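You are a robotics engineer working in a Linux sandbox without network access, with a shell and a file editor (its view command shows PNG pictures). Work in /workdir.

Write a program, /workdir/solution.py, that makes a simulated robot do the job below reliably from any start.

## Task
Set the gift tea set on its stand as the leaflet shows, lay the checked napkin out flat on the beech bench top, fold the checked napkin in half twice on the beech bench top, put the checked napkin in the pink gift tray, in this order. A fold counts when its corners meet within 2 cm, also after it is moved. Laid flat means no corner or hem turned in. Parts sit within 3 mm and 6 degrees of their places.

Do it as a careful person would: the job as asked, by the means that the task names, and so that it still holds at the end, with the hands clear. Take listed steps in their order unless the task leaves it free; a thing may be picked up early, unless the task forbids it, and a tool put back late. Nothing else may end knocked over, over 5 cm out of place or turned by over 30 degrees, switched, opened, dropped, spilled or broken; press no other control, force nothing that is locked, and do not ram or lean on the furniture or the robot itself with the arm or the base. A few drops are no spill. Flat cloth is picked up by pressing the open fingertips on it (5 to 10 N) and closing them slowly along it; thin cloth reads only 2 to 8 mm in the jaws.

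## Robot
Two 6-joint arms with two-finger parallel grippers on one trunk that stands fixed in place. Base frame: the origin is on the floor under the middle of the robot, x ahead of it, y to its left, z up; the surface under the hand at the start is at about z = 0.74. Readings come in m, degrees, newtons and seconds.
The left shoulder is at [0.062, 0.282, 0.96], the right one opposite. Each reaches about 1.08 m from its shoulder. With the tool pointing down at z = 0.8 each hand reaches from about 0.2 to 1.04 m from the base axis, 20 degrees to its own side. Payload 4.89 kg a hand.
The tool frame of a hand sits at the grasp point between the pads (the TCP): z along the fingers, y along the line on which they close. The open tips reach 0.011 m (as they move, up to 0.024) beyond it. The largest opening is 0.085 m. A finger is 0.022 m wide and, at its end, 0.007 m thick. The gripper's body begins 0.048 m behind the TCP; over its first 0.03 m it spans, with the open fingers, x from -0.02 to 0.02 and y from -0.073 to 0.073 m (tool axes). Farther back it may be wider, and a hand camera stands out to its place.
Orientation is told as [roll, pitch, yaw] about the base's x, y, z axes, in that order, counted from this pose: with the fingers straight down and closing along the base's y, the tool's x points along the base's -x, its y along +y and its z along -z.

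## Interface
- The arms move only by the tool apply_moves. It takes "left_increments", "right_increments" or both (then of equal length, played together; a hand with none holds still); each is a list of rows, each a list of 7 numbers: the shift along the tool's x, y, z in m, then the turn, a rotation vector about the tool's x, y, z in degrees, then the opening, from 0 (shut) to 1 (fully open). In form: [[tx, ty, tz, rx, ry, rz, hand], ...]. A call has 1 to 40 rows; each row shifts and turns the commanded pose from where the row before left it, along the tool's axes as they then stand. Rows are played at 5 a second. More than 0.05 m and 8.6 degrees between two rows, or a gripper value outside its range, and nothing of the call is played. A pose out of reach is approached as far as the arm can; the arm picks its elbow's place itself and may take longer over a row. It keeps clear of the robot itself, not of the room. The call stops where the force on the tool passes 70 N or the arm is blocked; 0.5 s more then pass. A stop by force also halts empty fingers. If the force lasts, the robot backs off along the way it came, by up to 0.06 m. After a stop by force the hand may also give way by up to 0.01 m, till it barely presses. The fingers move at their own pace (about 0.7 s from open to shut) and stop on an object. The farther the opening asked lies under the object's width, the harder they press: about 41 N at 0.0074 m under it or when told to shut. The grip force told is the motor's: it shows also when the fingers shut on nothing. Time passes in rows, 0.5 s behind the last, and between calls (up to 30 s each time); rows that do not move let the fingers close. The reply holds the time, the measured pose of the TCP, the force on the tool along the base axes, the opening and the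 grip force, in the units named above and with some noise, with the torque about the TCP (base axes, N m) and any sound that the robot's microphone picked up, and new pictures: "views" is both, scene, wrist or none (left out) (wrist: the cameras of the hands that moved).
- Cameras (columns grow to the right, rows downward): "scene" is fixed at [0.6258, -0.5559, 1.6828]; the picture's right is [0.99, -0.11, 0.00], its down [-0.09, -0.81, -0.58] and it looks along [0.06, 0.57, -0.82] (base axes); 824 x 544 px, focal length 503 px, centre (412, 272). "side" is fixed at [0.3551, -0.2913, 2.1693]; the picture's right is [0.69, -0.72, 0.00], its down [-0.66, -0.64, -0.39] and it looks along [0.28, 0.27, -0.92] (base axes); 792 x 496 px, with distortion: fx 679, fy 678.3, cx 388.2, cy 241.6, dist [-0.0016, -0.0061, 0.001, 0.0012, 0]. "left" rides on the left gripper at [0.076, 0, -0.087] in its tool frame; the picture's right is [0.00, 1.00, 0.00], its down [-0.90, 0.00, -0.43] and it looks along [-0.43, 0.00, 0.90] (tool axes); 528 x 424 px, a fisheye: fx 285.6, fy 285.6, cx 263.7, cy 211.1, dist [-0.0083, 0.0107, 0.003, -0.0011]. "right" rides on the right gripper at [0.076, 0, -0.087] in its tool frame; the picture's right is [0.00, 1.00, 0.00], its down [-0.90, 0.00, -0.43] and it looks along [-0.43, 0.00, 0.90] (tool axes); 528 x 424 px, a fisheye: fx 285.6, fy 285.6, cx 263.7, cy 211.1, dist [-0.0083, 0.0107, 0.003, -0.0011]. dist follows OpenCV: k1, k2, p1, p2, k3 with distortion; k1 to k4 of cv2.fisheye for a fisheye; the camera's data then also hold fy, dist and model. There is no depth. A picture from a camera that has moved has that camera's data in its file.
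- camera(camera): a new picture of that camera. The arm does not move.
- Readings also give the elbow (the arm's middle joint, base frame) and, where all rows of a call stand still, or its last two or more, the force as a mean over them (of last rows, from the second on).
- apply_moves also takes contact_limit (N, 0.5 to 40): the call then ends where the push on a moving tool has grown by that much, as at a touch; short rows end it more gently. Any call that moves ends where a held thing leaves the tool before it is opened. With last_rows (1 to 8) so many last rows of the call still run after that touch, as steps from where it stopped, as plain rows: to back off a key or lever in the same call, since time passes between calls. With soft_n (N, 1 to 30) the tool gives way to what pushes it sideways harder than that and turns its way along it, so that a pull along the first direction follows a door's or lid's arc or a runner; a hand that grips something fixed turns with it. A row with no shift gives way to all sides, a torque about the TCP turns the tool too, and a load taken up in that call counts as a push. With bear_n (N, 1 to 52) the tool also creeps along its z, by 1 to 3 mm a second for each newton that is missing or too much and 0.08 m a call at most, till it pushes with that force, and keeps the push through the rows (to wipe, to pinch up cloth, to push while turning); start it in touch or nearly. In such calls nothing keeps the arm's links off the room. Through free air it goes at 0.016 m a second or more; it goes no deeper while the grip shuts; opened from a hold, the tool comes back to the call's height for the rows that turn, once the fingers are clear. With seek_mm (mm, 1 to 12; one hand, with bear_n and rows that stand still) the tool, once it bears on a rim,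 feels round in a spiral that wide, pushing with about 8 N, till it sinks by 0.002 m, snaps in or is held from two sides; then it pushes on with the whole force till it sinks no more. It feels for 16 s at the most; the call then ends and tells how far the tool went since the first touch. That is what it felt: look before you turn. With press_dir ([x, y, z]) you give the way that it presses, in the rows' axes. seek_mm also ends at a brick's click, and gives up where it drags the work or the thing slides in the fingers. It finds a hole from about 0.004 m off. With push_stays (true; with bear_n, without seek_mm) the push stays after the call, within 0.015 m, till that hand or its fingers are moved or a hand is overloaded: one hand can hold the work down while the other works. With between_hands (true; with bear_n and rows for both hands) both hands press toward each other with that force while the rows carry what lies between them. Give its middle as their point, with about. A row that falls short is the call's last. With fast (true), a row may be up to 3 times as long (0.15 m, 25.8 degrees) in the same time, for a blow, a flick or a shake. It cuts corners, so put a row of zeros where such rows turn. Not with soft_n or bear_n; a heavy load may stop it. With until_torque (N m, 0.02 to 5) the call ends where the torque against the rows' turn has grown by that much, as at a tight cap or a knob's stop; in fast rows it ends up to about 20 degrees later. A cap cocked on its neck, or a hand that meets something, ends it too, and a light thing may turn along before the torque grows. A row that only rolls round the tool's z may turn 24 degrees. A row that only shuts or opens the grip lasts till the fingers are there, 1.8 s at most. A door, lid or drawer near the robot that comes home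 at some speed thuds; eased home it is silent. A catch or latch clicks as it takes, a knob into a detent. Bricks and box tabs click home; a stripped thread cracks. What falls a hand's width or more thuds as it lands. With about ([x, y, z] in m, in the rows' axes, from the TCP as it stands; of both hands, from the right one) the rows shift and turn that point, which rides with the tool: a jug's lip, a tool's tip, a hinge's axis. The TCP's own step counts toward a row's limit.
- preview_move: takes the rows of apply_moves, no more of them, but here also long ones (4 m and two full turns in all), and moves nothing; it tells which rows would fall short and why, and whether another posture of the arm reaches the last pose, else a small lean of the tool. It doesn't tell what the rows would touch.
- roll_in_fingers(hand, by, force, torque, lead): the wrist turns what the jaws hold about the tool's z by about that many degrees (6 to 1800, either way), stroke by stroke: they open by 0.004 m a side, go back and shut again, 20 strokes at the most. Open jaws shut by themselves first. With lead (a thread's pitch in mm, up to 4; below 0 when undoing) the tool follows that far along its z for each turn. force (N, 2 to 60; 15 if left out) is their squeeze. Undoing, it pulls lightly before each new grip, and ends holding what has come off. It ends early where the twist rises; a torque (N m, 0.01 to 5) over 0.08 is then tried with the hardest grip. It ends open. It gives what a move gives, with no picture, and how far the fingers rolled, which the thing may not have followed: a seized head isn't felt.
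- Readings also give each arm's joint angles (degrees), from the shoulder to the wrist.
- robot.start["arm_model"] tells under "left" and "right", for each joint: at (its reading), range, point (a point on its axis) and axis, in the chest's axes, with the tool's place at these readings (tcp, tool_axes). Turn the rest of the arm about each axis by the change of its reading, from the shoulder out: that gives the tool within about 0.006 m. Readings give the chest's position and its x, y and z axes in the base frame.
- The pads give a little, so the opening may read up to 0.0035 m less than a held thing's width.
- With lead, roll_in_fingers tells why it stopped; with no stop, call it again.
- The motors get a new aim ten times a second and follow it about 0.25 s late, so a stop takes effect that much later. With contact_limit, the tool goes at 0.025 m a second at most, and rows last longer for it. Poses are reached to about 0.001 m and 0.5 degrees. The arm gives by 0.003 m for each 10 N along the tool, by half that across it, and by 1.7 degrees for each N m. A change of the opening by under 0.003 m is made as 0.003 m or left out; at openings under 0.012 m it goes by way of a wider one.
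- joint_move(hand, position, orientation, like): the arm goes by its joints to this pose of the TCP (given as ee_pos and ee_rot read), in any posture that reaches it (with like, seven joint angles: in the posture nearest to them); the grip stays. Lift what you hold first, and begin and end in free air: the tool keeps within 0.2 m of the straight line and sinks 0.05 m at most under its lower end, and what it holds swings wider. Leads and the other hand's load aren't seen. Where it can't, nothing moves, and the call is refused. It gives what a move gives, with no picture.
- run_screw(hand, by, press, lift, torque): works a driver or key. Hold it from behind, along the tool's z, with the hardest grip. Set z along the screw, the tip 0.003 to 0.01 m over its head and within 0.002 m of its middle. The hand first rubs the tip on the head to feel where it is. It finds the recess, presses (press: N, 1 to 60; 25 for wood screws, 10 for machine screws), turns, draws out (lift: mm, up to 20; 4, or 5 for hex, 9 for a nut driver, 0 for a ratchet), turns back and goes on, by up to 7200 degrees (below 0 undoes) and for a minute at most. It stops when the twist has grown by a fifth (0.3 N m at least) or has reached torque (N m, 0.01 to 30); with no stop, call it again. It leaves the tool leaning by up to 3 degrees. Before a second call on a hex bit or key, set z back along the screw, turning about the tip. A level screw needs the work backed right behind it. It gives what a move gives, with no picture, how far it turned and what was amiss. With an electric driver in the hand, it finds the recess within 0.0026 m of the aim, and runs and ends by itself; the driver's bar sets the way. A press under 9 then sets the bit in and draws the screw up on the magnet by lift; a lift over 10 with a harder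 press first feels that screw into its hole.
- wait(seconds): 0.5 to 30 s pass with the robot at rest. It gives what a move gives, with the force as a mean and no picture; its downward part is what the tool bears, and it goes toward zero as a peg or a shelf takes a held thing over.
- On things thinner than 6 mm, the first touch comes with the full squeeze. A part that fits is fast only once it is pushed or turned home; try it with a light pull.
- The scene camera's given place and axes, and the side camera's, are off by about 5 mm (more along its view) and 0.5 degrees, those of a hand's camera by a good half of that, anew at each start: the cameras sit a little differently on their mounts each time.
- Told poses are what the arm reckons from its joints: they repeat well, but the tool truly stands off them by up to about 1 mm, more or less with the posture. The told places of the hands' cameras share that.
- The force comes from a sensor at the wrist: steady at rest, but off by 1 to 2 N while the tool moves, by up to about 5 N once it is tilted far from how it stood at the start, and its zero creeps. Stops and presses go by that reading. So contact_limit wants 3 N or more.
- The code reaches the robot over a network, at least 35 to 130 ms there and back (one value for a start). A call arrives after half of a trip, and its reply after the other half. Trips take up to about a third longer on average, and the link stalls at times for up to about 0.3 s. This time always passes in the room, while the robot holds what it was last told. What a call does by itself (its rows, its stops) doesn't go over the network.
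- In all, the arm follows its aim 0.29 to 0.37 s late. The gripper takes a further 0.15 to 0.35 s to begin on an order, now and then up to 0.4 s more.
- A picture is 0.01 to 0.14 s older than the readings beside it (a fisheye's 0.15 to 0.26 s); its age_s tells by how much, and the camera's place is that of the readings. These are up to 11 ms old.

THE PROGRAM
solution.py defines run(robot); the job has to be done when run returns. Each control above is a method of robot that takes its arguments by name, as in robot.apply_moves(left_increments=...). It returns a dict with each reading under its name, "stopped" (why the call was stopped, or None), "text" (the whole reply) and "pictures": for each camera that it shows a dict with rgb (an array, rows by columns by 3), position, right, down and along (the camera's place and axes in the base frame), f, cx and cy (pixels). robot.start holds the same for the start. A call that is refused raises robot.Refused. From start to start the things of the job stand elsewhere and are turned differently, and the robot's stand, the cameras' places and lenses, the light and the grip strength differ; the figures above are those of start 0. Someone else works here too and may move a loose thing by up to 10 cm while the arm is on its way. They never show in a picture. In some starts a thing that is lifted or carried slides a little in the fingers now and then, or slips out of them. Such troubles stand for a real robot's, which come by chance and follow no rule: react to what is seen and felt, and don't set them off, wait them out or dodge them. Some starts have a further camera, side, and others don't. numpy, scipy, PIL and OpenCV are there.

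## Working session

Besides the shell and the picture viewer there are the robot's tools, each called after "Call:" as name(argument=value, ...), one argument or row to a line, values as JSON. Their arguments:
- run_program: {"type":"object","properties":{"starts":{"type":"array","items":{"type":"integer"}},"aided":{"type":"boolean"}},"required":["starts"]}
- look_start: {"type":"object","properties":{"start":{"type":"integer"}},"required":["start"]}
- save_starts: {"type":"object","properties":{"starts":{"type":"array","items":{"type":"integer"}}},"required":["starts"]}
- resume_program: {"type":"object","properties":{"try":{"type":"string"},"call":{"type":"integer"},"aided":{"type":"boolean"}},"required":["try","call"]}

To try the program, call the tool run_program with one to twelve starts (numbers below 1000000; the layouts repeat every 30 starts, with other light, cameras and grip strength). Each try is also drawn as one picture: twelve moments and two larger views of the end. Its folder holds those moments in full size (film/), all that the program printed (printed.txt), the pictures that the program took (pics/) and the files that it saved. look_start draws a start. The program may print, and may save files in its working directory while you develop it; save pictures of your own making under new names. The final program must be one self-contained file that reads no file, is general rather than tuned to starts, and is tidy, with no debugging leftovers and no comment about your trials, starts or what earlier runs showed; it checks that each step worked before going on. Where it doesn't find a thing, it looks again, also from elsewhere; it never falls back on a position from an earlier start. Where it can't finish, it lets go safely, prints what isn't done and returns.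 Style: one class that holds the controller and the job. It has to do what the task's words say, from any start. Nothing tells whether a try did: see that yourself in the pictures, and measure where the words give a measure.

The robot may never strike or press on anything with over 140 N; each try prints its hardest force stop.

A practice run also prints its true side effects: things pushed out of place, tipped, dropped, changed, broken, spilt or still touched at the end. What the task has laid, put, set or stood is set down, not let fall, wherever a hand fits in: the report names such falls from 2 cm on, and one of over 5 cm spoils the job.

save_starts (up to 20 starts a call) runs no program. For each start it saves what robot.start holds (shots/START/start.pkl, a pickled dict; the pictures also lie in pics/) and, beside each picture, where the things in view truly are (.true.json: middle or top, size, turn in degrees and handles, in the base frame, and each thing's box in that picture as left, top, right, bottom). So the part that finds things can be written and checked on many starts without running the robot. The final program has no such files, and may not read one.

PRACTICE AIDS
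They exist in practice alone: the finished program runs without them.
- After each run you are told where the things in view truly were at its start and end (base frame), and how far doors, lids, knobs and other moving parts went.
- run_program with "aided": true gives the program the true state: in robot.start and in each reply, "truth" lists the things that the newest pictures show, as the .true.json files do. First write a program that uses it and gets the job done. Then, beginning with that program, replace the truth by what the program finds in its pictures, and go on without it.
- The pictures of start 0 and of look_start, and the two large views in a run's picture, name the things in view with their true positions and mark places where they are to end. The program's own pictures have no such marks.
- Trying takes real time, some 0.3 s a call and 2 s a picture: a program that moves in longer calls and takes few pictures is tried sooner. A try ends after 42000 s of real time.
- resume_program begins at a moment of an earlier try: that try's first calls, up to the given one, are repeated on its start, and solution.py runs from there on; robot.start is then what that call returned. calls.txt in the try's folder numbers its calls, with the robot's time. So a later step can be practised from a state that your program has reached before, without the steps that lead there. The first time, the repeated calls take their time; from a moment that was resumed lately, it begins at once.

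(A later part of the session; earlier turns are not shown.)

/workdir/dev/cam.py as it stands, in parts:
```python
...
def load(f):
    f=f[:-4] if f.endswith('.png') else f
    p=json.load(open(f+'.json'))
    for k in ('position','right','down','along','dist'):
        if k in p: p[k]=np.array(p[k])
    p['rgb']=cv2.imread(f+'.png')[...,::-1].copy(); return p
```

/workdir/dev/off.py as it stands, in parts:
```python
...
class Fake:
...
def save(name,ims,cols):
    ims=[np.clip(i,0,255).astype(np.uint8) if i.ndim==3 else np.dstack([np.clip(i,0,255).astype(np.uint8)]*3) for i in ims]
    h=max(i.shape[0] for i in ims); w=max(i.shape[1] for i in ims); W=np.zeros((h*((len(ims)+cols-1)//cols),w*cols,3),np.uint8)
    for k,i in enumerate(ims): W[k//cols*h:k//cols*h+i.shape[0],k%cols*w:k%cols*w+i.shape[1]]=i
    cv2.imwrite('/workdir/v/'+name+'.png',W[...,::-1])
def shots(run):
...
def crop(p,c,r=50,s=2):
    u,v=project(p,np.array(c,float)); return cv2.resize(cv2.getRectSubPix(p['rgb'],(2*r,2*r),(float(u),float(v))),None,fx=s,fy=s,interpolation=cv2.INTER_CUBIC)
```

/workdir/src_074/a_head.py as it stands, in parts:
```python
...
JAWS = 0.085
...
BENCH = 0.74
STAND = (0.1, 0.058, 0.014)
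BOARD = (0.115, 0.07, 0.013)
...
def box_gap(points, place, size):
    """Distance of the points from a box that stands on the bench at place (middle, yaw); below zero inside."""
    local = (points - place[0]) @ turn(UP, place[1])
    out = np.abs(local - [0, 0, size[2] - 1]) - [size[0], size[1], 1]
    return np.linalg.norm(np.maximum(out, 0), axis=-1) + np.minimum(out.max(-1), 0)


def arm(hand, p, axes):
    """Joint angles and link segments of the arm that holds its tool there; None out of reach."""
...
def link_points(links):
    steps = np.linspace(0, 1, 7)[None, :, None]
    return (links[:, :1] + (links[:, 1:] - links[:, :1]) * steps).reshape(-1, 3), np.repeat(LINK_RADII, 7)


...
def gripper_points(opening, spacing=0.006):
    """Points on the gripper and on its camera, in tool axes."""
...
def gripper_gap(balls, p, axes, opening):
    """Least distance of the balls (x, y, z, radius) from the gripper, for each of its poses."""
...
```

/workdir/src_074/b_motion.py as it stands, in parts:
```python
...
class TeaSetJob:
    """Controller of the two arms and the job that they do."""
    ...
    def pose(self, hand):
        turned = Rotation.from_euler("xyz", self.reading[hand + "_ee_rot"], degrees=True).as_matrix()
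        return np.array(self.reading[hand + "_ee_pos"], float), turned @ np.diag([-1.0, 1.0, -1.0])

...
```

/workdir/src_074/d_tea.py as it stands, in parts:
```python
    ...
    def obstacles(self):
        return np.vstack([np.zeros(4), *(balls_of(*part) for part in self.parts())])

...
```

```bash
cd /workdir; echo == 80; grep -v " shot " runs/074_start80/log.txt | cut -c1-260; tail -12 runs/074_start80/calls.txt | cut -c1-300; echo == 79; grep -v " shot " runs/074_start79/log.txt | cut -c1-230 | head -60
```

```text
== 80
57.6 #19 examine pot [0.1, 0.1, 0.08] at [737.3 287.3 759.7] tilt 93.0 yaw 86.7 ERR [-0.7 -0.7 -0.3] true tilt 93 yaw 87
57.6 #19 off 0 [ 58.3971 228.423    8.9673] 160.6573702144473 92.95040235696395
57.6 #19 plan pot 18.7 play 0.012 width 0.037 direct False tilts 30 58 rest 22 grip [0.0172 0.0099 0.0135] [-0.5    0.866  0.   ] end [0.438 0.525 0.745]
69.3 #21 glimpse False 0.08 [-0.2769 -0.8039 -0.1276] [0. 0. 0.] at [737.  288.1 759.8] tilt 93.0 yaw 86.7 ERR [-1.   0.1 -0.2] true tilt 93 yaw 87
73.9 #23 feel False -0.4 [ 1.1 -0.5  0.4]
76.7 #24 gripped 0.0368 17.0 [ 0.5 -0.3  0.9]
84.5 #27 glimpse True 0.05 [ 0.3888 -0.2215  0.2262] [1.7623 0.4023 0.6218] at [442.2 521.  786.5] tilt 21.2 yaw 90.3 ERR [-0.8 -1.  -0.5] true tilt 22 yaw 88
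84.5 #27 stand (1.0, 586) (([0.4576, 0.3276, 0.74  ]), 273.4293717737607) [{'name': 'tea set stand', 'centre': [0.458, 0.328, 0.747], 'size': [0.2, 0.116, 0.014], 'yaw': -87.0, 'tilt': 0, 'foot_top_z': [0.74, 0.754]}]
89.4 #30 feel True 0.1 [4.6 0.9 5.9]
95.7 #34 TROUBLE Trouble('a move was stopped: stopped in row 2 (left hand): the arm was blocked; the commanded pose is now the measured one')
100.0 #36 Traceback (most recent call last):  File "solution.py", line 1122, in set_part    pictures = self.look_round(middle_of(kind, guess))  File "solution.py", line 927, in look_round    pictures = [self.look(["left"], target, distance, bearings, (25, 12))
27 84.6 s camera
28 85.9 s apply_moves
29 87.0 s apply_moves
30 89.4 s apply_moves
31 90.3 s apply_moves
32 93.1 s apply_moves
33 94.8 s apply_moves
34 95.7 s apply_moves
35 98.8 s apply_moves
36 100.0 s apply_moves
37 102.0 s apply_moves
38 104.5 s apply_moves
== 79
58.7 #19 examine pot [0.1, 0.1, 0.11] at [671.   68.7 757.3] tilt 92.7 yaw 70.5 ERR [-1.  -1.3  1.3] true tilt 93 yaw 71
58.7 #19 off 0 [ 99.3956 248.6948   8.8913] 147.67343958856256 92.74345184476418
58.7 #19 plan pot 25.4 play 0.012 width 0.037 direct False tilts 25 14 rest 93 grip [ 0.      0.0179 -0.0013] [1. 0. 0.] end [0.39  0.351 0.759]
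65.1 #21 glimpse False 0.08 [-0.3777  0.0188 -0.2589] [0. 0. 0.] at [671.4  68.7 756.4] tilt 92.7 yaw 70.5 ERR [-0.6 -1.3  0.4] true tilt 93 yaw 71
69.7 #23 feel False -0.4 [-0.7 -0.4 -1.1]
72.7 #24 gripped 0.0373 18.0 [-0.6 -0.5 -0.8]
83.1 #27 glimpse True 0.07 [0.3773 0.2939 0.3466] [-0.4318  1.7134 -1.6515] at [366.3 351.2 776.6] tilt 94.8 yaw -101.3 ERR [ 1.3 -0.8 -0.4] true tilt 93 yaw -102
83.1 #27 stand (0.9914965986394558, 588) (([0.3698, 0.1584, 0.74  ]), 273.0138352624818) [{'name': 'tea set stand', 'centre': [0.37, 0.16, 0.747], 'size': [0.2, 0.116, 0.014], 'yaw': -87.0, 'tilt': 0, 'foot_top_z': [0.74, 0.754]}]
88.2 #30 feel True 0.3 [-0.5 -1.4  0.5]
104.7 #39 examine pot [0.1, 0.1, 0.13] at [365.8 350.6 760. ] tilt 93.7 yaw -103.6 ERR [ 0.8 -0.4  2. ] true tilt 93 yaw -103
104.7 #39 off 0 [-189.5519    5.347     9.053 ] 93.8164088196083 93.71766002399083
104.7 #39 plan pot 23.2 play 0.012 width 0.037 direct False tilts 5 4 rest 93 grip [0.0038 0.0144 0.0019] [ 0.9659 -0.2588  0.    ] end [0.39  0.351 0.759]
114.3 #41 glimpse False 0.1 [-0.2384 -0.1211 -0.1722] [0. 0. 0.] at [365.6 350.7 758.5] tilt 93.7 yaw -103.6 ERR [ 0.6 -0.3  0.5] true tilt 93 yaw -103
118.9 #43 feel False 0.1 [ 0.1 -0.6  0.4]
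121.7 #44 gripped 0.0368 18.6 [ 1.  -0.4 -0.2]
124.3 #47 glimpse True 0.09 [0.2491 0.9298 0.2568] [ 3.223   0.296  -0.8667] at [365.9 350.4 775.6] tilt 94.0 yaw -101.7 ERR [ 0.9 -0.6 -0.4] true tilt 93 yaw -103
124.3 #47 stand (0.9914965986394558, 588) (([0.3698, 0.1584, 0.74  ]), 273.0138352624818) [{'name': 'tea set stand', 'centre': [0.37, 0.16, 0.747], 'size': [0.2, 0.116, 0.014], 'yaw': -87.0, 'tilt': 0, 'foot_top_z': [0.74, 0.754]}
129.3 #50 feel True 0.1 [ 0.6 -0.8  0.1]
146.2 #59 examine pot [0.1, 0.12, 0.12] at [364.3 341.3 757.6] tilt 93.8 yaw -101.6 ERR [1.3 0.3 1.6] true tilt 93 yaw -102
146.2 #59 off 0 [-180.0117    3.0742    9.0523] 100.07606824327132 93.83052125815375
146.2 #59 plan pot 24.6 play 0.012 width 0.037 direct False tilts 24 12 rest 93 grip [0.     0.0189 0.0019] [-1.  0. -0.] end [0.39  0.351 0.759]
151.7 #61 glimpse False 0.11 [-0.5416  0.0446 -0.2047] [0. 0. 0.] at [364.8 341.2 756.1] tilt 93.8 yaw -101.6 ERR [1.8 0.2 0.1] true tilt 93 yaw -102
156.5 #63 feel False -0.2 [ 1.3  0.1 -0.1]
159.4 #64 gripped 0.0373 18.2 [ 1.4  0.  -0.4]
163.1 #67 glimpse True 0.1 [0.0919 0.2313 0.0493] [1.3026 0.6621 0.6198] at [364.  352.6 776.2] tilt 92.1 yaw -103.2 ERR [2.  0.6 0.2] true tilt 92 yaw -104
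163.1 #67 stand (0.9914965986394558, 588) (([0.3698, 0.1584, 0.74  ]), 273.0138352624818) [{'name': 'tea set stand', 'centre': [0.37, 0.16, 0.747], 'size': [0.2, 0.116, 0.014], 'yaw': -87.0, 'tilt': 0, 'foot_top_z': [0.74, 0.754]}
168.0 #70 feel True -0.5 [ 0.3 -1.3 -1.2]
183.2 #79 examine pot [0.14, 0.12, 0.09] at [365.8 351.7 759.2] tilt 93.5 yaw -103.0 ERR [ 0.8 -0.3  1.2] true tilt 93 yaw -103
183.2 #79 off 0 [-190.9301    5.3573    9.0273] 93.52205843479577 93.4677758646093
183.2 #79 plan pot 23.2 play 0.012 width 0.037 direct False tilts 5 4 rest 93 grip [0.0038 0.0144 0.0019] [ 0.9659 -0.2588  0.    ] end [0.39  0.351 0.759]
190.5 #81 glimpse False 0.1 [-0.3658 -0.1945 -0.2711] [0. 0. 0.] at [365.4 352.  758.7] tilt 93.5 yaw -103.0 ERR [ 0.4 -0.   0.7] true tilt 93 yaw -103
195.1 #83 feel False -0.0 [ 1.3 -1.1  0.2]
197.9 #84 gripped 0.0363 18.2 [ 1.2 -0.3  0.3]
200.5 #87 glimpse True 0.08 [0.1906 1.885  0.2324] [ 3.3309  0.7529 -0.152 ] at [366.4 350.9 775.9] tilt 94.0 yaw -102.8 ERR [ 1.4 -1.1 -0.1] true tilt 93 yaw -104
200.5 #87 stand (0.9914965986394558, 588) (([0.3698, 0.1584, 0.74  ]), 273.0138352624818) [{'name': 'tea set stand', 'centre': [0.37, 0.16, 0.747], 'size': [0.2, 0.116, 0.014], 'yaw': -87.0, 'tilt': 0, 'foot_top_z': [0.74, 0.754]}
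205.4 #90 feel True 0.4 [1.  0.  0.6]
222.6 #99 examine pot [0.1, 0.12, 0.14] at [364.5 345.9 758.1] tilt 93.6 yaw -100.3 ERR [ 0.5 -0.1  1.1] true tilt 93 yaw -100
222.6 #99 off 0 [-185.7223    3.707     9.0388] 96.18012182510562 93.57665750470531
222.6 #99 plan pot 23.6 play 0.012 width 0.037 direct False tilts 12 12 rest 93 grip [0.     0.0149 0.0019] [1. 0. 0.] end [0.39  0.351 0.759]
232.5 #101 glimpse False 0.1 [-0.1332 -0.2125 -0.0999] [0. 0. 0.] at [364.4 346.1 756.9] tilt 93.6 yaw -100.3 ERR [ 0.4  0.1 -0.1] true tilt 93 yaw -100
237.0 #103 feel False 0.7 [ 0.7 -0.5  0.3]
239.9 #104 gripped 0.0373 18.7 [ 1.7 -0.5  1.1]
243.2 #107 glimpse True 0.09 [0.0859 0.6417 0.0943] [-0.22    0.2817 -0.6388] at [365.7 350.9 775.4] tilt 92.8 yaw -102.0 ERR [ 0.7 -0.1  0.4] true tilt 92 yaw -103
243.2 #107 stand (0.9914965986394558, 588) (([0.3698, 0.1584, 0.74  ]), 273.0138352624818) [{'name': 'tea set stand', 'centre': [0.37, 0.16, 0.747], 'size': [0.2, 0.116, 0.014], 'yaw': -87.0, 'tilt': 0, 'foot_top_z': [0.74, 0.754]
247.8 #110 feel True 0.1 [-0.3 -0.7  0.9]
264.9 #119 examine pot [0.1, 0.11, 0.13] at [366.7 351.7 759.7] tilt 93.8 yaw -104.0 ERR [ 0.7 -0.3  1.7] true tilt 93 yaw -104
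264.9 #119 off 0 [-190.51      6.2556    9.0539] 93.85015647125839 93.75982969282344
264.9 #119 plan pot 23.2 play 0.012 width 0.037 direct False tilts 5 4 rest 93 grip [0.0038 0.0144 0.0019] [ 0.9659 -0.2588  0.    ] end [0.39  0.351 0.759]
274.8 #121 glimpse False 0.1 [-0.228  -0.2091 -0.1677] [0. 0. 0.] at [366.5 352.  758.5] tilt 93.8 yaw -104.0 ERR [ 0.5 -0.   0.5] true tilt 93 yaw -104
279.4 #123 feel False -0.2 [ 0.8 -0.4  0.3]
282.3 #124 gripped 0.0363 18.0 [ 0.9 -0.3  0.7]
285.0 #127 glimpse True 0.09 [0.2268 1.5426 0.2532] [ 3.7886  0.6507 -0.4167] at [366.4 350.5 776.3] tilt 94.0 yaw -101.8 ERR [ 1.4 -0.5 -0.7] true tilt 93 yaw -103
285.0 #127 stand (0.9914965986394558, 588) (([0.3698, 0.1584, 0.74  ]), 273.0138352624818) [{'name': 'tea set stand', 'centre': [0.37, 0.16, 0.747], 'size': [0.2, 0.116, 0.014], 'yaw': -87.0, 'tilt': 0, 'foot_top_z': [0.74, 0.754]
289.7 #130 feel True 0.3 [ 0.8 -0.7 -0.2]
306.3 #139 examine pot [0.1, 0.12, 0.12] at [363.9 341.9 757.6] tilt 93.7 yaw -101.1 ERR [ 0.9 -0.1  1.6] true tilt 93 yaw -101
306.3 #139 off 0 [-180.8513    2.7681    8.9643] 99.71982371461029 93.71300947672002
306.3 #139 plan pot 24.6 play 0.012 width 0.037 direct False tilts 24 12 rest 93 grip [0.     0.0189 0.0019] [-1.  0. -0.] end [0.39  0.351 0.759]
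311.7 #141 glimpse False 0.11 [-0.8367  0.2149 -0.3154] [0. 0. 0.] at [364.7 341.8 756.3] tilt 93.7 yaw -101.1 ERR [ 1.7 -0.2  0.3] true tilt 93 yaw -101
316.4 #143 feel False 0.4 [1.5 0.5 0.2]
319.4 #144 gripped 0.0373 19.3 [1.7 0.  0.4]
```

```bash
cd /workdir && echo == 70; grep -v " shot " runs/074_start70/log.txt | grep -E "examine|plan|TROUBLE" | cut -c1-200 | tail -32
```

```text
== 70
218.6 #96 plan cup 2.5 play 0.012 width 0.022 direct True tilts 35 10 rest 0 grip [ 0.0028 -0.      0.0367] [0. 1. 0.] end [0.4152 0.3275 0.75  ]
228.4 #100 TROUBLE Trouble('the fingers met something on their way to the cup')
280.1 #121 examine cup [0.08, 0.04, 0.07] at [539.2 201.2 757.4] tilt 39.4 yaw -60.2 ERR [ 0.2 -0.8  0.4] true tilt 40 yaw -61
280.1 #121 plan cup 2.5 play 0.012 width 0.022 direct True tilts 35 10 rest 0 grip [ 0.0028 -0.      0.0367] [0. 1. 0.] end [0.4151 0.3275 0.75  ]
288.2 #125 TROUBLE Trouble('the fingers met something on their way to the cup')
340.8 #146 examine cup [0.06, 0.05, 0.07] at [539.  201.1 757.4] tilt 39.3 yaw -60.5 ERR [ 0.  -0.9  0.4] true tilt 40 yaw -61
340.8 #146 plan cup 2.6 play 0.012 width 0.022 direct True tilts 35 10 rest 0 grip [ 0.0028 -0.      0.0367] [0. 1. 0.] end [0.4153 0.3276 0.75  ]
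348.7 #150 TROUBLE Trouble('the fingers met something on their way to the cup')
402.6 #171 examine cup [0.07, 0.05, 0.06] at [538.9 201.  757.6] tilt 39.0 yaw -60.6 ERR [-0.1 -1.   0.6] true tilt 40 yaw -61
402.6 #171 plan cup 2.6 play 0.012 width 0.022 direct True tilts 35 10 rest 0 grip [ 0.0067 -0.      0.036 ] [0. 1. 0.] end [0.4151 0.3277 0.75  ]
412.5 #175 TROUBLE Trouble('the fingers met something on their way to the cup')
464.6 #196 examine cup [0.05, 0.04, 0.06] at [539.2 201.1 757.2] tilt 39.3 yaw -60.6 ERR [ 0.2 -0.9  0.2] true tilt 40 yaw -61
464.6 #196 plan cup 2.5 play 0.012 width 0.022 direct True tilts 35 10 rest 0 grip [ 0.0028 -0.      0.0367] [0. 1. 0.] end [0.4151 0.3277 0.75  ]
472.8 #200 TROUBLE Trouble('the fingers met something on their way to the cup')
525.3 #221 examine cup [0.07, 0.06, 0.05] at [539.  201.  757.5] tilt 39.1 yaw -61.0 ERR [-0.  -1.   0.5] true tilt 40 yaw -61
525.3 #221 plan cup 2.6 play 0.012 width 0.022 direct True tilts 35 10 rest 0 grip [ 0.0067 -0.      0.036 ] [-0. -1.  0.] end [0.4151 0.3275 0.75  ]
534.5 #225 TROUBLE Trouble('the fingers met something on their way to the cup')
590.4 #246 examine cup [0.07, 0.06, 0.06] at [538.9 200.9 757.5] tilt 39.2 yaw -60.6 ERR [-0.1 -1.1  0.5] true tilt 40 yaw -61
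590.4 #246 plan cup 2.6 play 0.012 width 0.022 direct True tilts 35 10 rest 0 grip [ 0.0028 -0.      0.0367] [0. 1. 0.] end [0.415  0.3274 0.75  ]
600.3 #250 TROUBLE Trouble('the fingers met something on their way to the cup')
653.0 #271 examine cup [0.07, 0.06, 0.06] at [539.3 201.  757.1] tilt 39.2 yaw -60.8 ERR [ 0.3 -1.   0.1] true tilt 40 yaw -61
653.0 #271 plan cup 2.4 play 0.012 width 0.022 direct True tilts 35 10 rest 0 grip [ 0.0028 -0.      0.0367] [0. 1. 0.] end [0.4151 0.3277 0.75  ]
663.0 #275 TROUBLE Trouble('the fingers met something on their way to the cup')
715.7 #296 examine cup [0.07, 0.06, 0.06] at [539.  201.1 757.6] tilt 39.1 yaw -60.8 ERR [ 0.  -0.9  0.6] true tilt 40 yaw -61
715.7 #296 plan cup 2.5 play 0.012 width 0.022 direct True tilts 35 10 rest 0 grip [ 0.0028 -0.      0.0367] [0. 1. 0.] end [0.4151 0.3275 0.75  ]
725.6 #300 TROUBLE Trouble('the fingers met something on their way to the cup')
778.9 #321 examine cup [0.06, 0.04, 0.06] at [539.3 201.  757.2] tilt 39.2 yaw -60.3 ERR [ 0.3 -1.   0.2] true tilt 40 yaw -61
778.9 #321 plan cup 2.5 play 0.012 width 0.022 direct True tilts 35 10 rest 0 grip [ 0.0028 -0.      0.0367] [0. 1. 0.] end [0.4152 0.3275 0.75  ]
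787.0 #325 TROUBLE Trouble('the fingers met something on their way to the cup')
839.5 #346 examine cup [0.06, 0.04, 0.07] at [539.3 201.  757.4] tilt 39.2 yaw -60.0 ERR [ 0.3 -1.   0.4] true tilt 40 yaw -61
839.5 #346 plan cup 2.4 play 0.012 width 0.022 direct True tilts 35 10 rest 0 grip [ 0.0028 -0.      0.0367] [0. 1. 0.] end [0.4152 0.3275 0.75  ]
847.6 #350 TROUBLE Trouble('the fingers met something on their way to the cup')
```

```bash
cd /workdir && grep -E "feel|glimpse" runs/074_start70/log.txt | cut -c1-120 | sed -n '9,20p'; python3 - <<'E'
import pickle,numpy as np
np.set_printoptions(precision=4,suppress=True)
for s,ks in ((70,(20,96,121,200)),(79,(20,40)),(80,(20,34))):
    st=pickle.load(open(f'/workdir/runs/074_start{s}/states.pkl','rb'))
    for k in ks:
        d=pickle.loads(st[k]); print(s,k,'board',d['board'],'front',d['front'],d['right_edge'],'mount',d['mount']['left'],'leaf',d['leaflet'])
E
grep Traceback runs/074_start80/log.txt | sed 's/File "solution.py", line//g' | cut -c1-1800; cat runs/074_start80/printed.txt
```

```text
160.8 #73 glimpse False 0.05 [ 0.3162 -0.2461  0.1596] [0. 0. 0.] at [538.7 201.3 757.6] tilt 39.2 yaw -60.2 ERR [-0.3 -
163.3 #74 feel True 10.1 [ 3.5 -1.2 -0.7]
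225.0 #98 glimpse False 0.07 [ 0.3467 -0.4974  0.1818] [0. 0. 0.] at [538.7 201.1 757.4] tilt 39.1 yaw -60.6 ERR [-0.3 -
227.5 #99 feel True 11.6 [ 2.3 -1.8 -1.7]
284.8 #123 glimpse False 0.07 [ 0.4991 -0.2641  0.2664] [0. 0. 0.] at [538.9 201.5 757.4] tilt 39.4 yaw -60.2 ERR [-0.1 
287.3 #124 feel True 11.0 [ 2.6 -1.7 -1.1]
345.3 #148 glimpse False 0.08 [ 0.418  -0.5689  0.2243] [0. 0. 0.] at [538.5 201.1 757.3] tilt 39.3 yaw -60.5 ERR [-0.5 
347.8 #149 feel True 11.2 [ 1.7 -1.8 -0.9]
409.0 #173 glimpse False 0.06 [ 0.4216 -0.388   0.2114] [0. 0. 0.] at [538.6 201.1 757.4] tilt 39.0 yaw -60.6 ERR [-0.4 
411.5 #174 feel True 10.4 [ 2.  -1.4 -0.7]
469.3 #198 glimpse False 0.08 [ 0.4611 -0.409   0.2444] [0. 0. 0.] at [538.8 201.2 757.4] tilt 39.3 yaw -60.6 ERR [-0.2 
471.8 #199 feel True 11.2 [ 2.1 -1.6 -1.3]
70 20 board (array([0.618, 0.232, 0.74 ]), 93.0) front 0.33800000000000013 -0.48099999999999976 mount [ 0.076   0.0002 -0.0841] leaf (array([0.866, 0.164, 0.74 ]), array([ 0.9675,  0.253 , -0.    ]), np.float64(0.21844107736812376))
70 96 board (array([0.618, 0.232, 0.74 ]), 93.0) front 0.33800000000000013 -0.48099999999999976 mount [ 0.076   0.0002 -0.0841] leaf (array([0.866, 0.164, 0.74 ]), array([ 0.9675,  0.253 , -0.    ]), np.float64(0.21844107736812376))
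70 121 board (array([0.62 , 0.232, 0.74 ]), 93.0) front 0.33800000000000013 -0.48099999999999976 mount [ 0.076   0.0002 -0.0841] leaf (array([0.866, 0.164, 0.74 ]), array([ 0.9675,  0.253 , -0.    ]), np.float64(0.21844107736812376))
70 200 board (array([0.618, 0.232, 0.74 ]), 93.0) front 0.33800000000000013 -0.48099999999999976 mount [ 0.076   0.0002 -0.0841] leaf (array([0.866, 0.164, 0.74 ]), array([ 0.9675,  0.253 , -0.    ]), np.float64(0.21844107736812376))
79 20 board (array([0.57 , 0.192, 0.74 ]), 90.0) front 0.2900000000000001 -0.5289999999999998 mount [ 0.0776  0.0017 -0.0886] leaf (array([ 0.7535, -0.076 ,  0.74  ]), array([ 0.9736, -0.2282,  0.    ]), np.float64(0.3213985248926037))
79 40 board (array([0.57 , 0.192, 0.74 ]), 90.0) front 0.2900000000000001 -0.5289999999999998 mount [ 0.0776  0.0017 -0.0886] leaf (array([ 0.7535, -0.076 ,  0.74  ]), array([ 0.9736, -0.2282,  0.    ]), np.float64(0.3213985248926037))
80 20 board (array([0.626, 0.24 , 0.74 ]), 94.5) front 0.33800000000000013 -0.47499999999999976 mount [ 0.0765  0.0015 -0.0879] leaf (array([0.821, 0.101, 0.74 ]), array([ 0.9637, -0.2669,  0.    ]), np.float64(0.21766117757456507))
80 34 board (array([0.626, 0.24 , 0.74 ]), 94.5) front 0.33800000000000013 -0.47499999999999976 mount [ 0.0765  0.0015 -0.0879] leaf (array([0.821, 0.101, 0.74 ]), array([ 0.9637, -0.2669,  0.    ]), np.float64(0.21766117757456507))
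100.0 #36 Traceback (most recent call last):   1122, in set_part    pictures = self.look_round(middle_of(kind, guess))   927, in look_round    pictures = [self.look(["left"], target, distance, bearings, (25, 12)) for bearings in sides]                ~~~~~~~~~^^^^^^^^^^^^^^^^^^^^^^^^^^^^^^^^^^^^^^^^^^^^^^^^   653, in look    self.travel({hand: pose}, 1.0)    ~~~~~~~~~~~^^^^^^^^^^^^^^^^^^^   555, in travel    self.move({hand: [self.to(*station[hand], opening if i else None) for i, station in enumerate(stations)]    ~~~~~~~~~^^^^^^^^^^^^^^^^^^^^^^^^^^^^^^^^^^^^^^^^^^^^^^^^^^^^^^^^^^^^^^^^^^^^^^^^^^^^^^^^^^^^^^^^^^^^^^^               + [self.to(rows=2)] for hand in goals})               ^^^^^^^^^^^^^^^^^^^^^^^^^^^^^^^^^^^^^^^   477, in move    raise Trouble("a move was stopped: " + self.reading["stopped"])<run_path>.Trouble: a move was stopped: stopped in row 2 (left hand): the arm was blocked; the commanded pose is now the measured oneDuring handling of the above exception, another exception occurred:Traceback (most recent call last):   1912, in succeeds    step()    ~~~~^^   1173, in begin_tea    self.set_tea()    ~~~~~~~~~~~~^^   1168, in set_tea    self.set_part(slot)    ~~~~~~~~~~~~~^^^^^^   1135, in set_part    self.let_go_part()    ~~~~~~~~~~~~~~~~^^   1148, in let_go_part    self.go("left", self.to(self.pose("left")[0] - 0.03 * axes[:, 2]), step=0.008)    ~~~~~~~^^^^^^^^^^^^^^^^^^^^^^^^^^^^^^^^^^^^^^^^^^^^^^^^^^^^^^^^^^^^^^^^^^^^^^^   484, in go    return self.move({hand: list(waypoints)}, **options)           ~~~~~~~~~^^^^^^^^^^^^^^^^^^^^^^^^^^^^^^^^^^^^   477, in move    raise Trouble("a move was stopped: " + self.reading["stopped"])<run_path>.Trouble: a move was stopped: stopped in row 3 (left hand): the arm was blocked (hand on something outside); the commanded
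Not done: the tea set is not on its stand, and the napkin is not folded (a move was stopped: stopped in row 3 (left hand): the arm was blocked (hand on something outside); the commanded pose is now the measured one).
```

View /workdir/runs/074_start80/film.png

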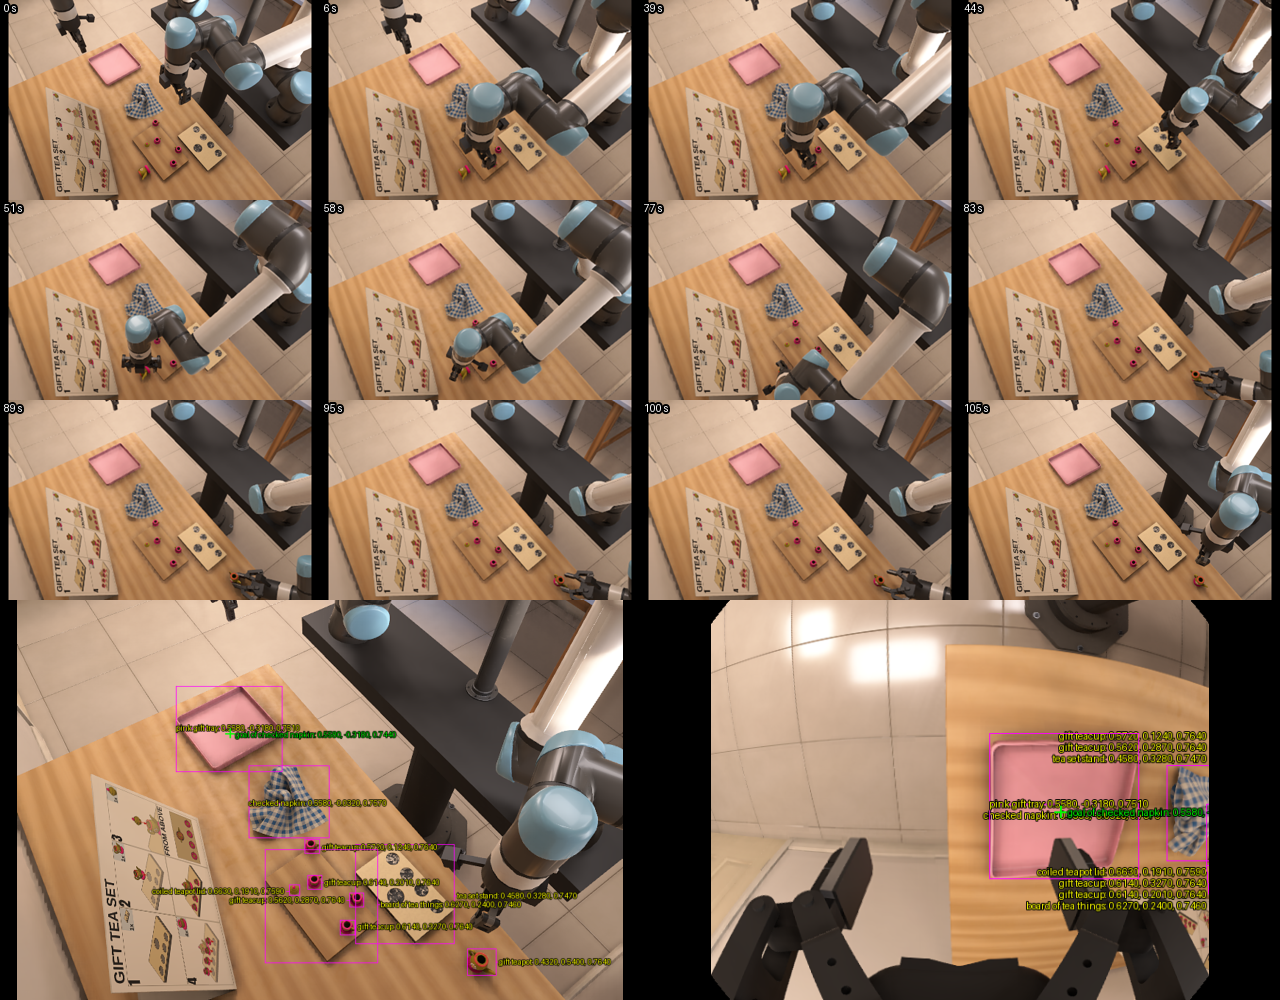

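```bash
cd /workdir && ls runs/074_start80/film runs/074_start80/pics shots/20/pics 2>/dev/null | tr '\n' ' '; python3 - <<'E'
import cv2,glob,numpy as np
F=sorted(glob.glob('/workdir/runs/074_start80/film/*'))
P=[f for f in sorted(glob.glob('/workdir/shots/20/pics/*.png')) if 'right' not in f]
ims=[cv2.imread(f) for f in [F[10]]+P]
ims=[cv2.resize(i,(int(i.shape[1]*480/i.shape[0]),480)) for i in ims]
W=np.zeros((960,1540,3),np.uint8)
for k,i in enumerate(ims[:4]): W[k//2*480:k//2*480+480,k%2*770:k%2*770+i.shape[1]]=i[:,:770]
cv2.imwrite('/workdir/v/sc.png',W)
E
```

```text
runs/074_start80/film: 00_0s.png 01_6s.png 02_39s.png 03_44s.png 04_51s.png 05_58s.png 06_77s.png 07_83s.png 08_89s.png 09_95s.png 10_100s.png 11_105s.png  runs/074_start80/pics: 000_left.json 000_left.png 000_right.json 000_right.png 000_scene.json 000_scene.png 000_side.json 000_side.png 002_left.json 002_left.png 003_right.json 003_right.png 006_left.json 006_left.png 007_right.json 007_right.png 011_left.json 011_left.png 014_left.json 014_left.png 016_left.json 016_left.png 019_left.json 019_left.png 021_left.json 021_left.png 024_left.json 024_left.png 027_left.json 027_left.png 035_left.json 035_left.png  shots/20/pics: 000_left.json 000_left.png 000_left.true.json 000_right.json 000_right.png 000_right.true.json 000_scene.json 000_scene.png 000_scene.true.json 000_side.json 000_side.png 000_side.true.json 
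```

View /workdir/v/sc.png

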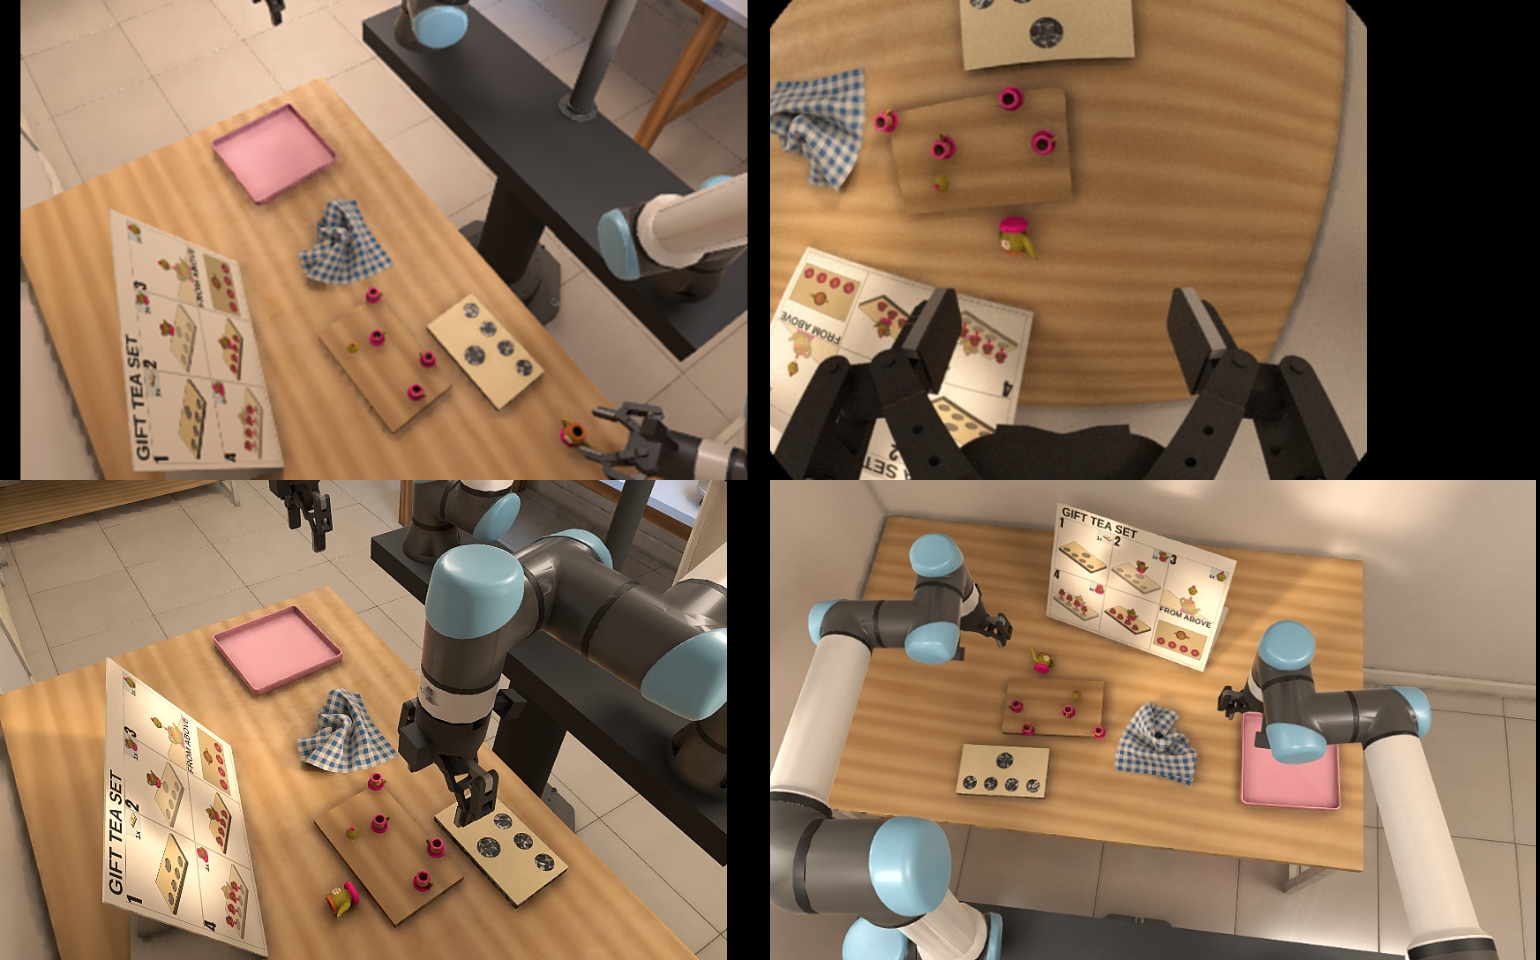

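```bash
cd /workdir && cat > dev/t_wall.py <<'E'
exec(open('/workdir/dev/off.py').read())
import os
for d in sorted(glob.glob('/workdir/runs/074_start*')+glob.glob('/workdir/runs/061_start*')):
    if not os.path.exists(d+'/shots.pkl'): print(d,'no shots'); continue
    S=pickle.load(open(d+'/shots.pkl','rb')); st=pickle.load(open(d+'/states.pkl','rb')); D=pickle.loads(st[max(st)]); j=TeaSetJob(Fake(S[0]['reading'])); out=[]
    for s in S:
        j.reading=s['reading']; a=arm('left',*j.pose('left')); b=arm('right',*j.pose('right'))
        if a and b:
            P,R=link_points(a[1]); Q,_=link_points(b[1]); i=(P[:,1]+R).argmax(); out.append(((P[i,1]+R[i])-D['right_edge'],i//7,s['call'],max((P[:,0]+R).max(),(Q[:,0]+R).max())-D['front']))
    print(d[-11:],'edge %.3f'%D['right_edge'],'first %.3f'%out[0][0],['%.3f link%d #%d'%o[:3] for o in sorted(out)[-3:]],'x %.3f'%max(o[3] for o in out))
E
OMP_NUM_THREADS=1 python3 dev/t_wall.py; python3 - <<'E'
import json
for t in json.load(open('/workdir/shots/20/pics/000_side.true.json')) if isinstance(json.load(open('/workdir/shots/20/pics/000_side.true.json')),list) else json.load(open('/workdir/shots/20/pics/000_side.true.json')).get('things'):
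    if 'bench' in t['name'] or 'board' in t['name']: print(t)
E
```

```text
/workdir/runs/061_start0 no shots
061_start12 edge -0.478 first 0.982 ['1.072 link2 #352', '1.072 link2 #333', '1.072 link2 #342'] x 0.562
061_start13 edge -0.430 first 0.935 ['1.024 link2 #283', '1.024 link2 #277', '1.024 link2 #317'] x 0.560
061_start15 edge -0.478 first 0.983 ['1.073 link2 #270', '1.073 link2 #272', '1.073 link2 #260'] x 0.639
/workdir/runs/061_start2 no shots
061_start21 edge -0.430 first 0.935 ['1.024 link2 #338', '1.024 link2 #361', '1.030 link2 #91'] x 0.560
061_start22 edge -0.529 first 1.033 ['1.123 link2 #283', '1.123 link2 #286', '1.124 link2 #271'] x 0.655
061_start24 edge -0.379 first 0.884 ['1.042 link2 #19', '1.093 link2 #125', '1.189 link2 #21'] x 0.562
061_start28 edge -0.526 first 1.030 ['1.120 link2 #188', '1.120 link2 #463', '1.120 link2 #286'] x 0.641
/061_start5 edge -0.430 first 0.934 ['1.024 link2 #370', '1.025 link2 #380', '1.025 link2 #393'] x 0.560
/workdir/runs/061_start7 no shots
/workdir/runs/061_start8 no shots
074_start61 edge -0.481 first 0.986 ['1.075 link2 #225', '1.075 link2 #305', '1.075 link2 #307'] x 0.561
074_start63 edge -0.427 first 0.932 ['1.021 link2 #480', '1.021 link2 #466', '1.022 link2 #348'] x 0.628
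074_start64 edge -0.379 first 0.884 ['1.019 link2 #225', '1.101 link2 #231', '1.156 link2 #185'] x 0.610
074_start70 edge -0.481 first 0.985 ['1.045 link2 #339', '1.045 link2 #188', '1.045 link2 #189'] x 0.429
074_start71 edge -0.379 first 0.884 ['1.008 link2 #121', '1.016 link2 #119', '1.092 link2 #125'] x 0.561
074_start77 edge -0.331 first 0.836 ['0.967 link2 #115', '0.977 link2 #113', '0.980 link2 #19'] x 0.560
074_start78 edge -0.478 first 0.982 ['1.079 link2 #167', '1.082 link2 #171', '1.105 link2 #169'] x 0.606
074_start79 edge -0.529 first 1.034 ['1.074 link2 #67', '1.075 link2 #27', '1.117 link2 #174'] x 0.477
074_start80 edge -0.475 first 0.979 ['0.997 link2 #9', '1.056 link2 #21', '1.239 link4 #27'] x 0.528
074_start85 edge -0.331 first 0.836 ['0.979 link2 #167', '1.008 link2 #169', '1.121 link2 #171'] x 0.606
074_start86 edge -0.478 first 0.982 ['1.072 link2 #318', '1.073 link2 #338', '1.108 link2 #152'] x 0.608
074_start89 edge -0.430 first 0.935 ['1.024 link2 #247', '1.024 link2 #233', '1.024 link2 #235'] x 0.629
{'name': 'beech bench top', 'top': [0.73, 0.145, 0.74], 'size': [1.25, 0.78], 'yaw': -90.0}
{'name': 'board of tea things', 'centre': [0.627, 0.24, 0.746], 'size': [0.23, 0.14, 0.013], 'yaw': -86.0, 'tilt': 0, 'foot_top_z': [0.74, 0.753], 'box': [240, 205, 345, 266]}
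```

```bash
cd /workdir && cat > dev/t_70.py <<'E'
exec(open('/workdir/dev/off.py').read())
np.set_printoptions(precision=4,suppress=True)
j,P=shots('074_start70'); st=pickle.load(open('/workdir/runs/074_start70/states.pkl','rb'))
ims=[]
for call in (73,98):
    p=[p for p,s in zip(P,pickle.load(open('/workdir/runs/074_start70/shots.pkl','rb'))) if s['call']==call][0]; j.__dict__.update(pickle.loads(st[call]))
    t,A=p['tool']; print(call,'tool',t,'z',A[:,2],'y',A[:,1],'x',A[:,0],'force',p['reading']['left_contact_force'],p['reading']['left_opening'])
    for short in (0.035,0.02,0.011,0):
        q=t+(0.035-short)*A[:,2]; G=q+gripper_points(p['reading']['left_opening']/JAWS)@A.T
        print(short,'board %.4f stand %.4f bench %.4f parts %.4f'%(box_gap(G,j.board,BOARD).min(),box_gap(G,j.stand,STAND).min(),G[:,2].min()-BENCH,gripper_gap(j.obstacles(),q[None],A[None],0.4)[0]),arm('left',q,A)[0])
    ims.append(cv2.resize(p['rgb'],None,fx=1.4,fy=1.4))
i=[k for k,p in enumerate(P) if p['by'][0]=='take_part'][3]
for p in P[i-3:i][::2]: ims.append(cv2.resize(crop(p,[0.539,0.202,0.757],90,1),(590,590),interpolation=cv2.INTER_CUBIC))
save('sc',ims,2)
E
OMP_NUM_THREADS=1 python3 dev/t_70.py
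```

```text
73 tool [0.5072 0.1899 0.8078] z [ 0.5349  0.1845 -0.8246] y [0.6202 0.577  0.5314] x [-0.5738  0.7956 -0.1942] force [2.6, -1.2, -2.2] 0.0336
0.035 board 0.0457 stand 0.0194 bench 0.0334 parts 0.0353 [ 22.2444  27.5205 135.7462 190.5472 111.9135 -34.0292]
0.02 board 0.0318 stand 0.0070 bench 0.0210 parts 0.0320 [ 21.4497  30.1348 134.9857 192.6821 111.5475 -34.7886]
0.011 board 0.0241 stand -0.0004 bench 0.0136 parts 0.0234 [ 20.9832  31.6831 134.4824 193.8894 111.3311 -35.2325]
0 board 0.0150 stand -0.0014 bench 0.0046 parts 0.0132 [ 20.4235  33.5526 133.821  195.2896 111.0698 -35.7635]
98 tool [0.5054 0.1926 0.8066] z [ 0.5428  0.1819 -0.8199] y [0.6235 0.5668 0.5386] x [-0.5627  0.8036 -0.1942] force [2.6, -1.0, -2.2] 0.034
0.035 board 0.0463 stand 0.0181 bench 0.0321 parts 0.0315 [ 22.0034  27.8949 136.4647 192.3163 111.8425 -35.1371]
0.02 board 0.0327 stand 0.0058 bench 0.0198 parts 0.0307 [ 21.2009  30.5305 135.664  194.4323 111.4646 -35.8988]
0.011 board 0.0252 stand -0.0016 bench 0.0124 parts 0.0222 [ 20.7303  32.0887 135.1368 195.6253 111.2413 -36.3436]
0 board 0.0148 stand -0.0022 bench 0.0034 parts 0.0119 [ 20.166   33.9678 134.4465 197.0054 110.9721 -36.8752]
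```

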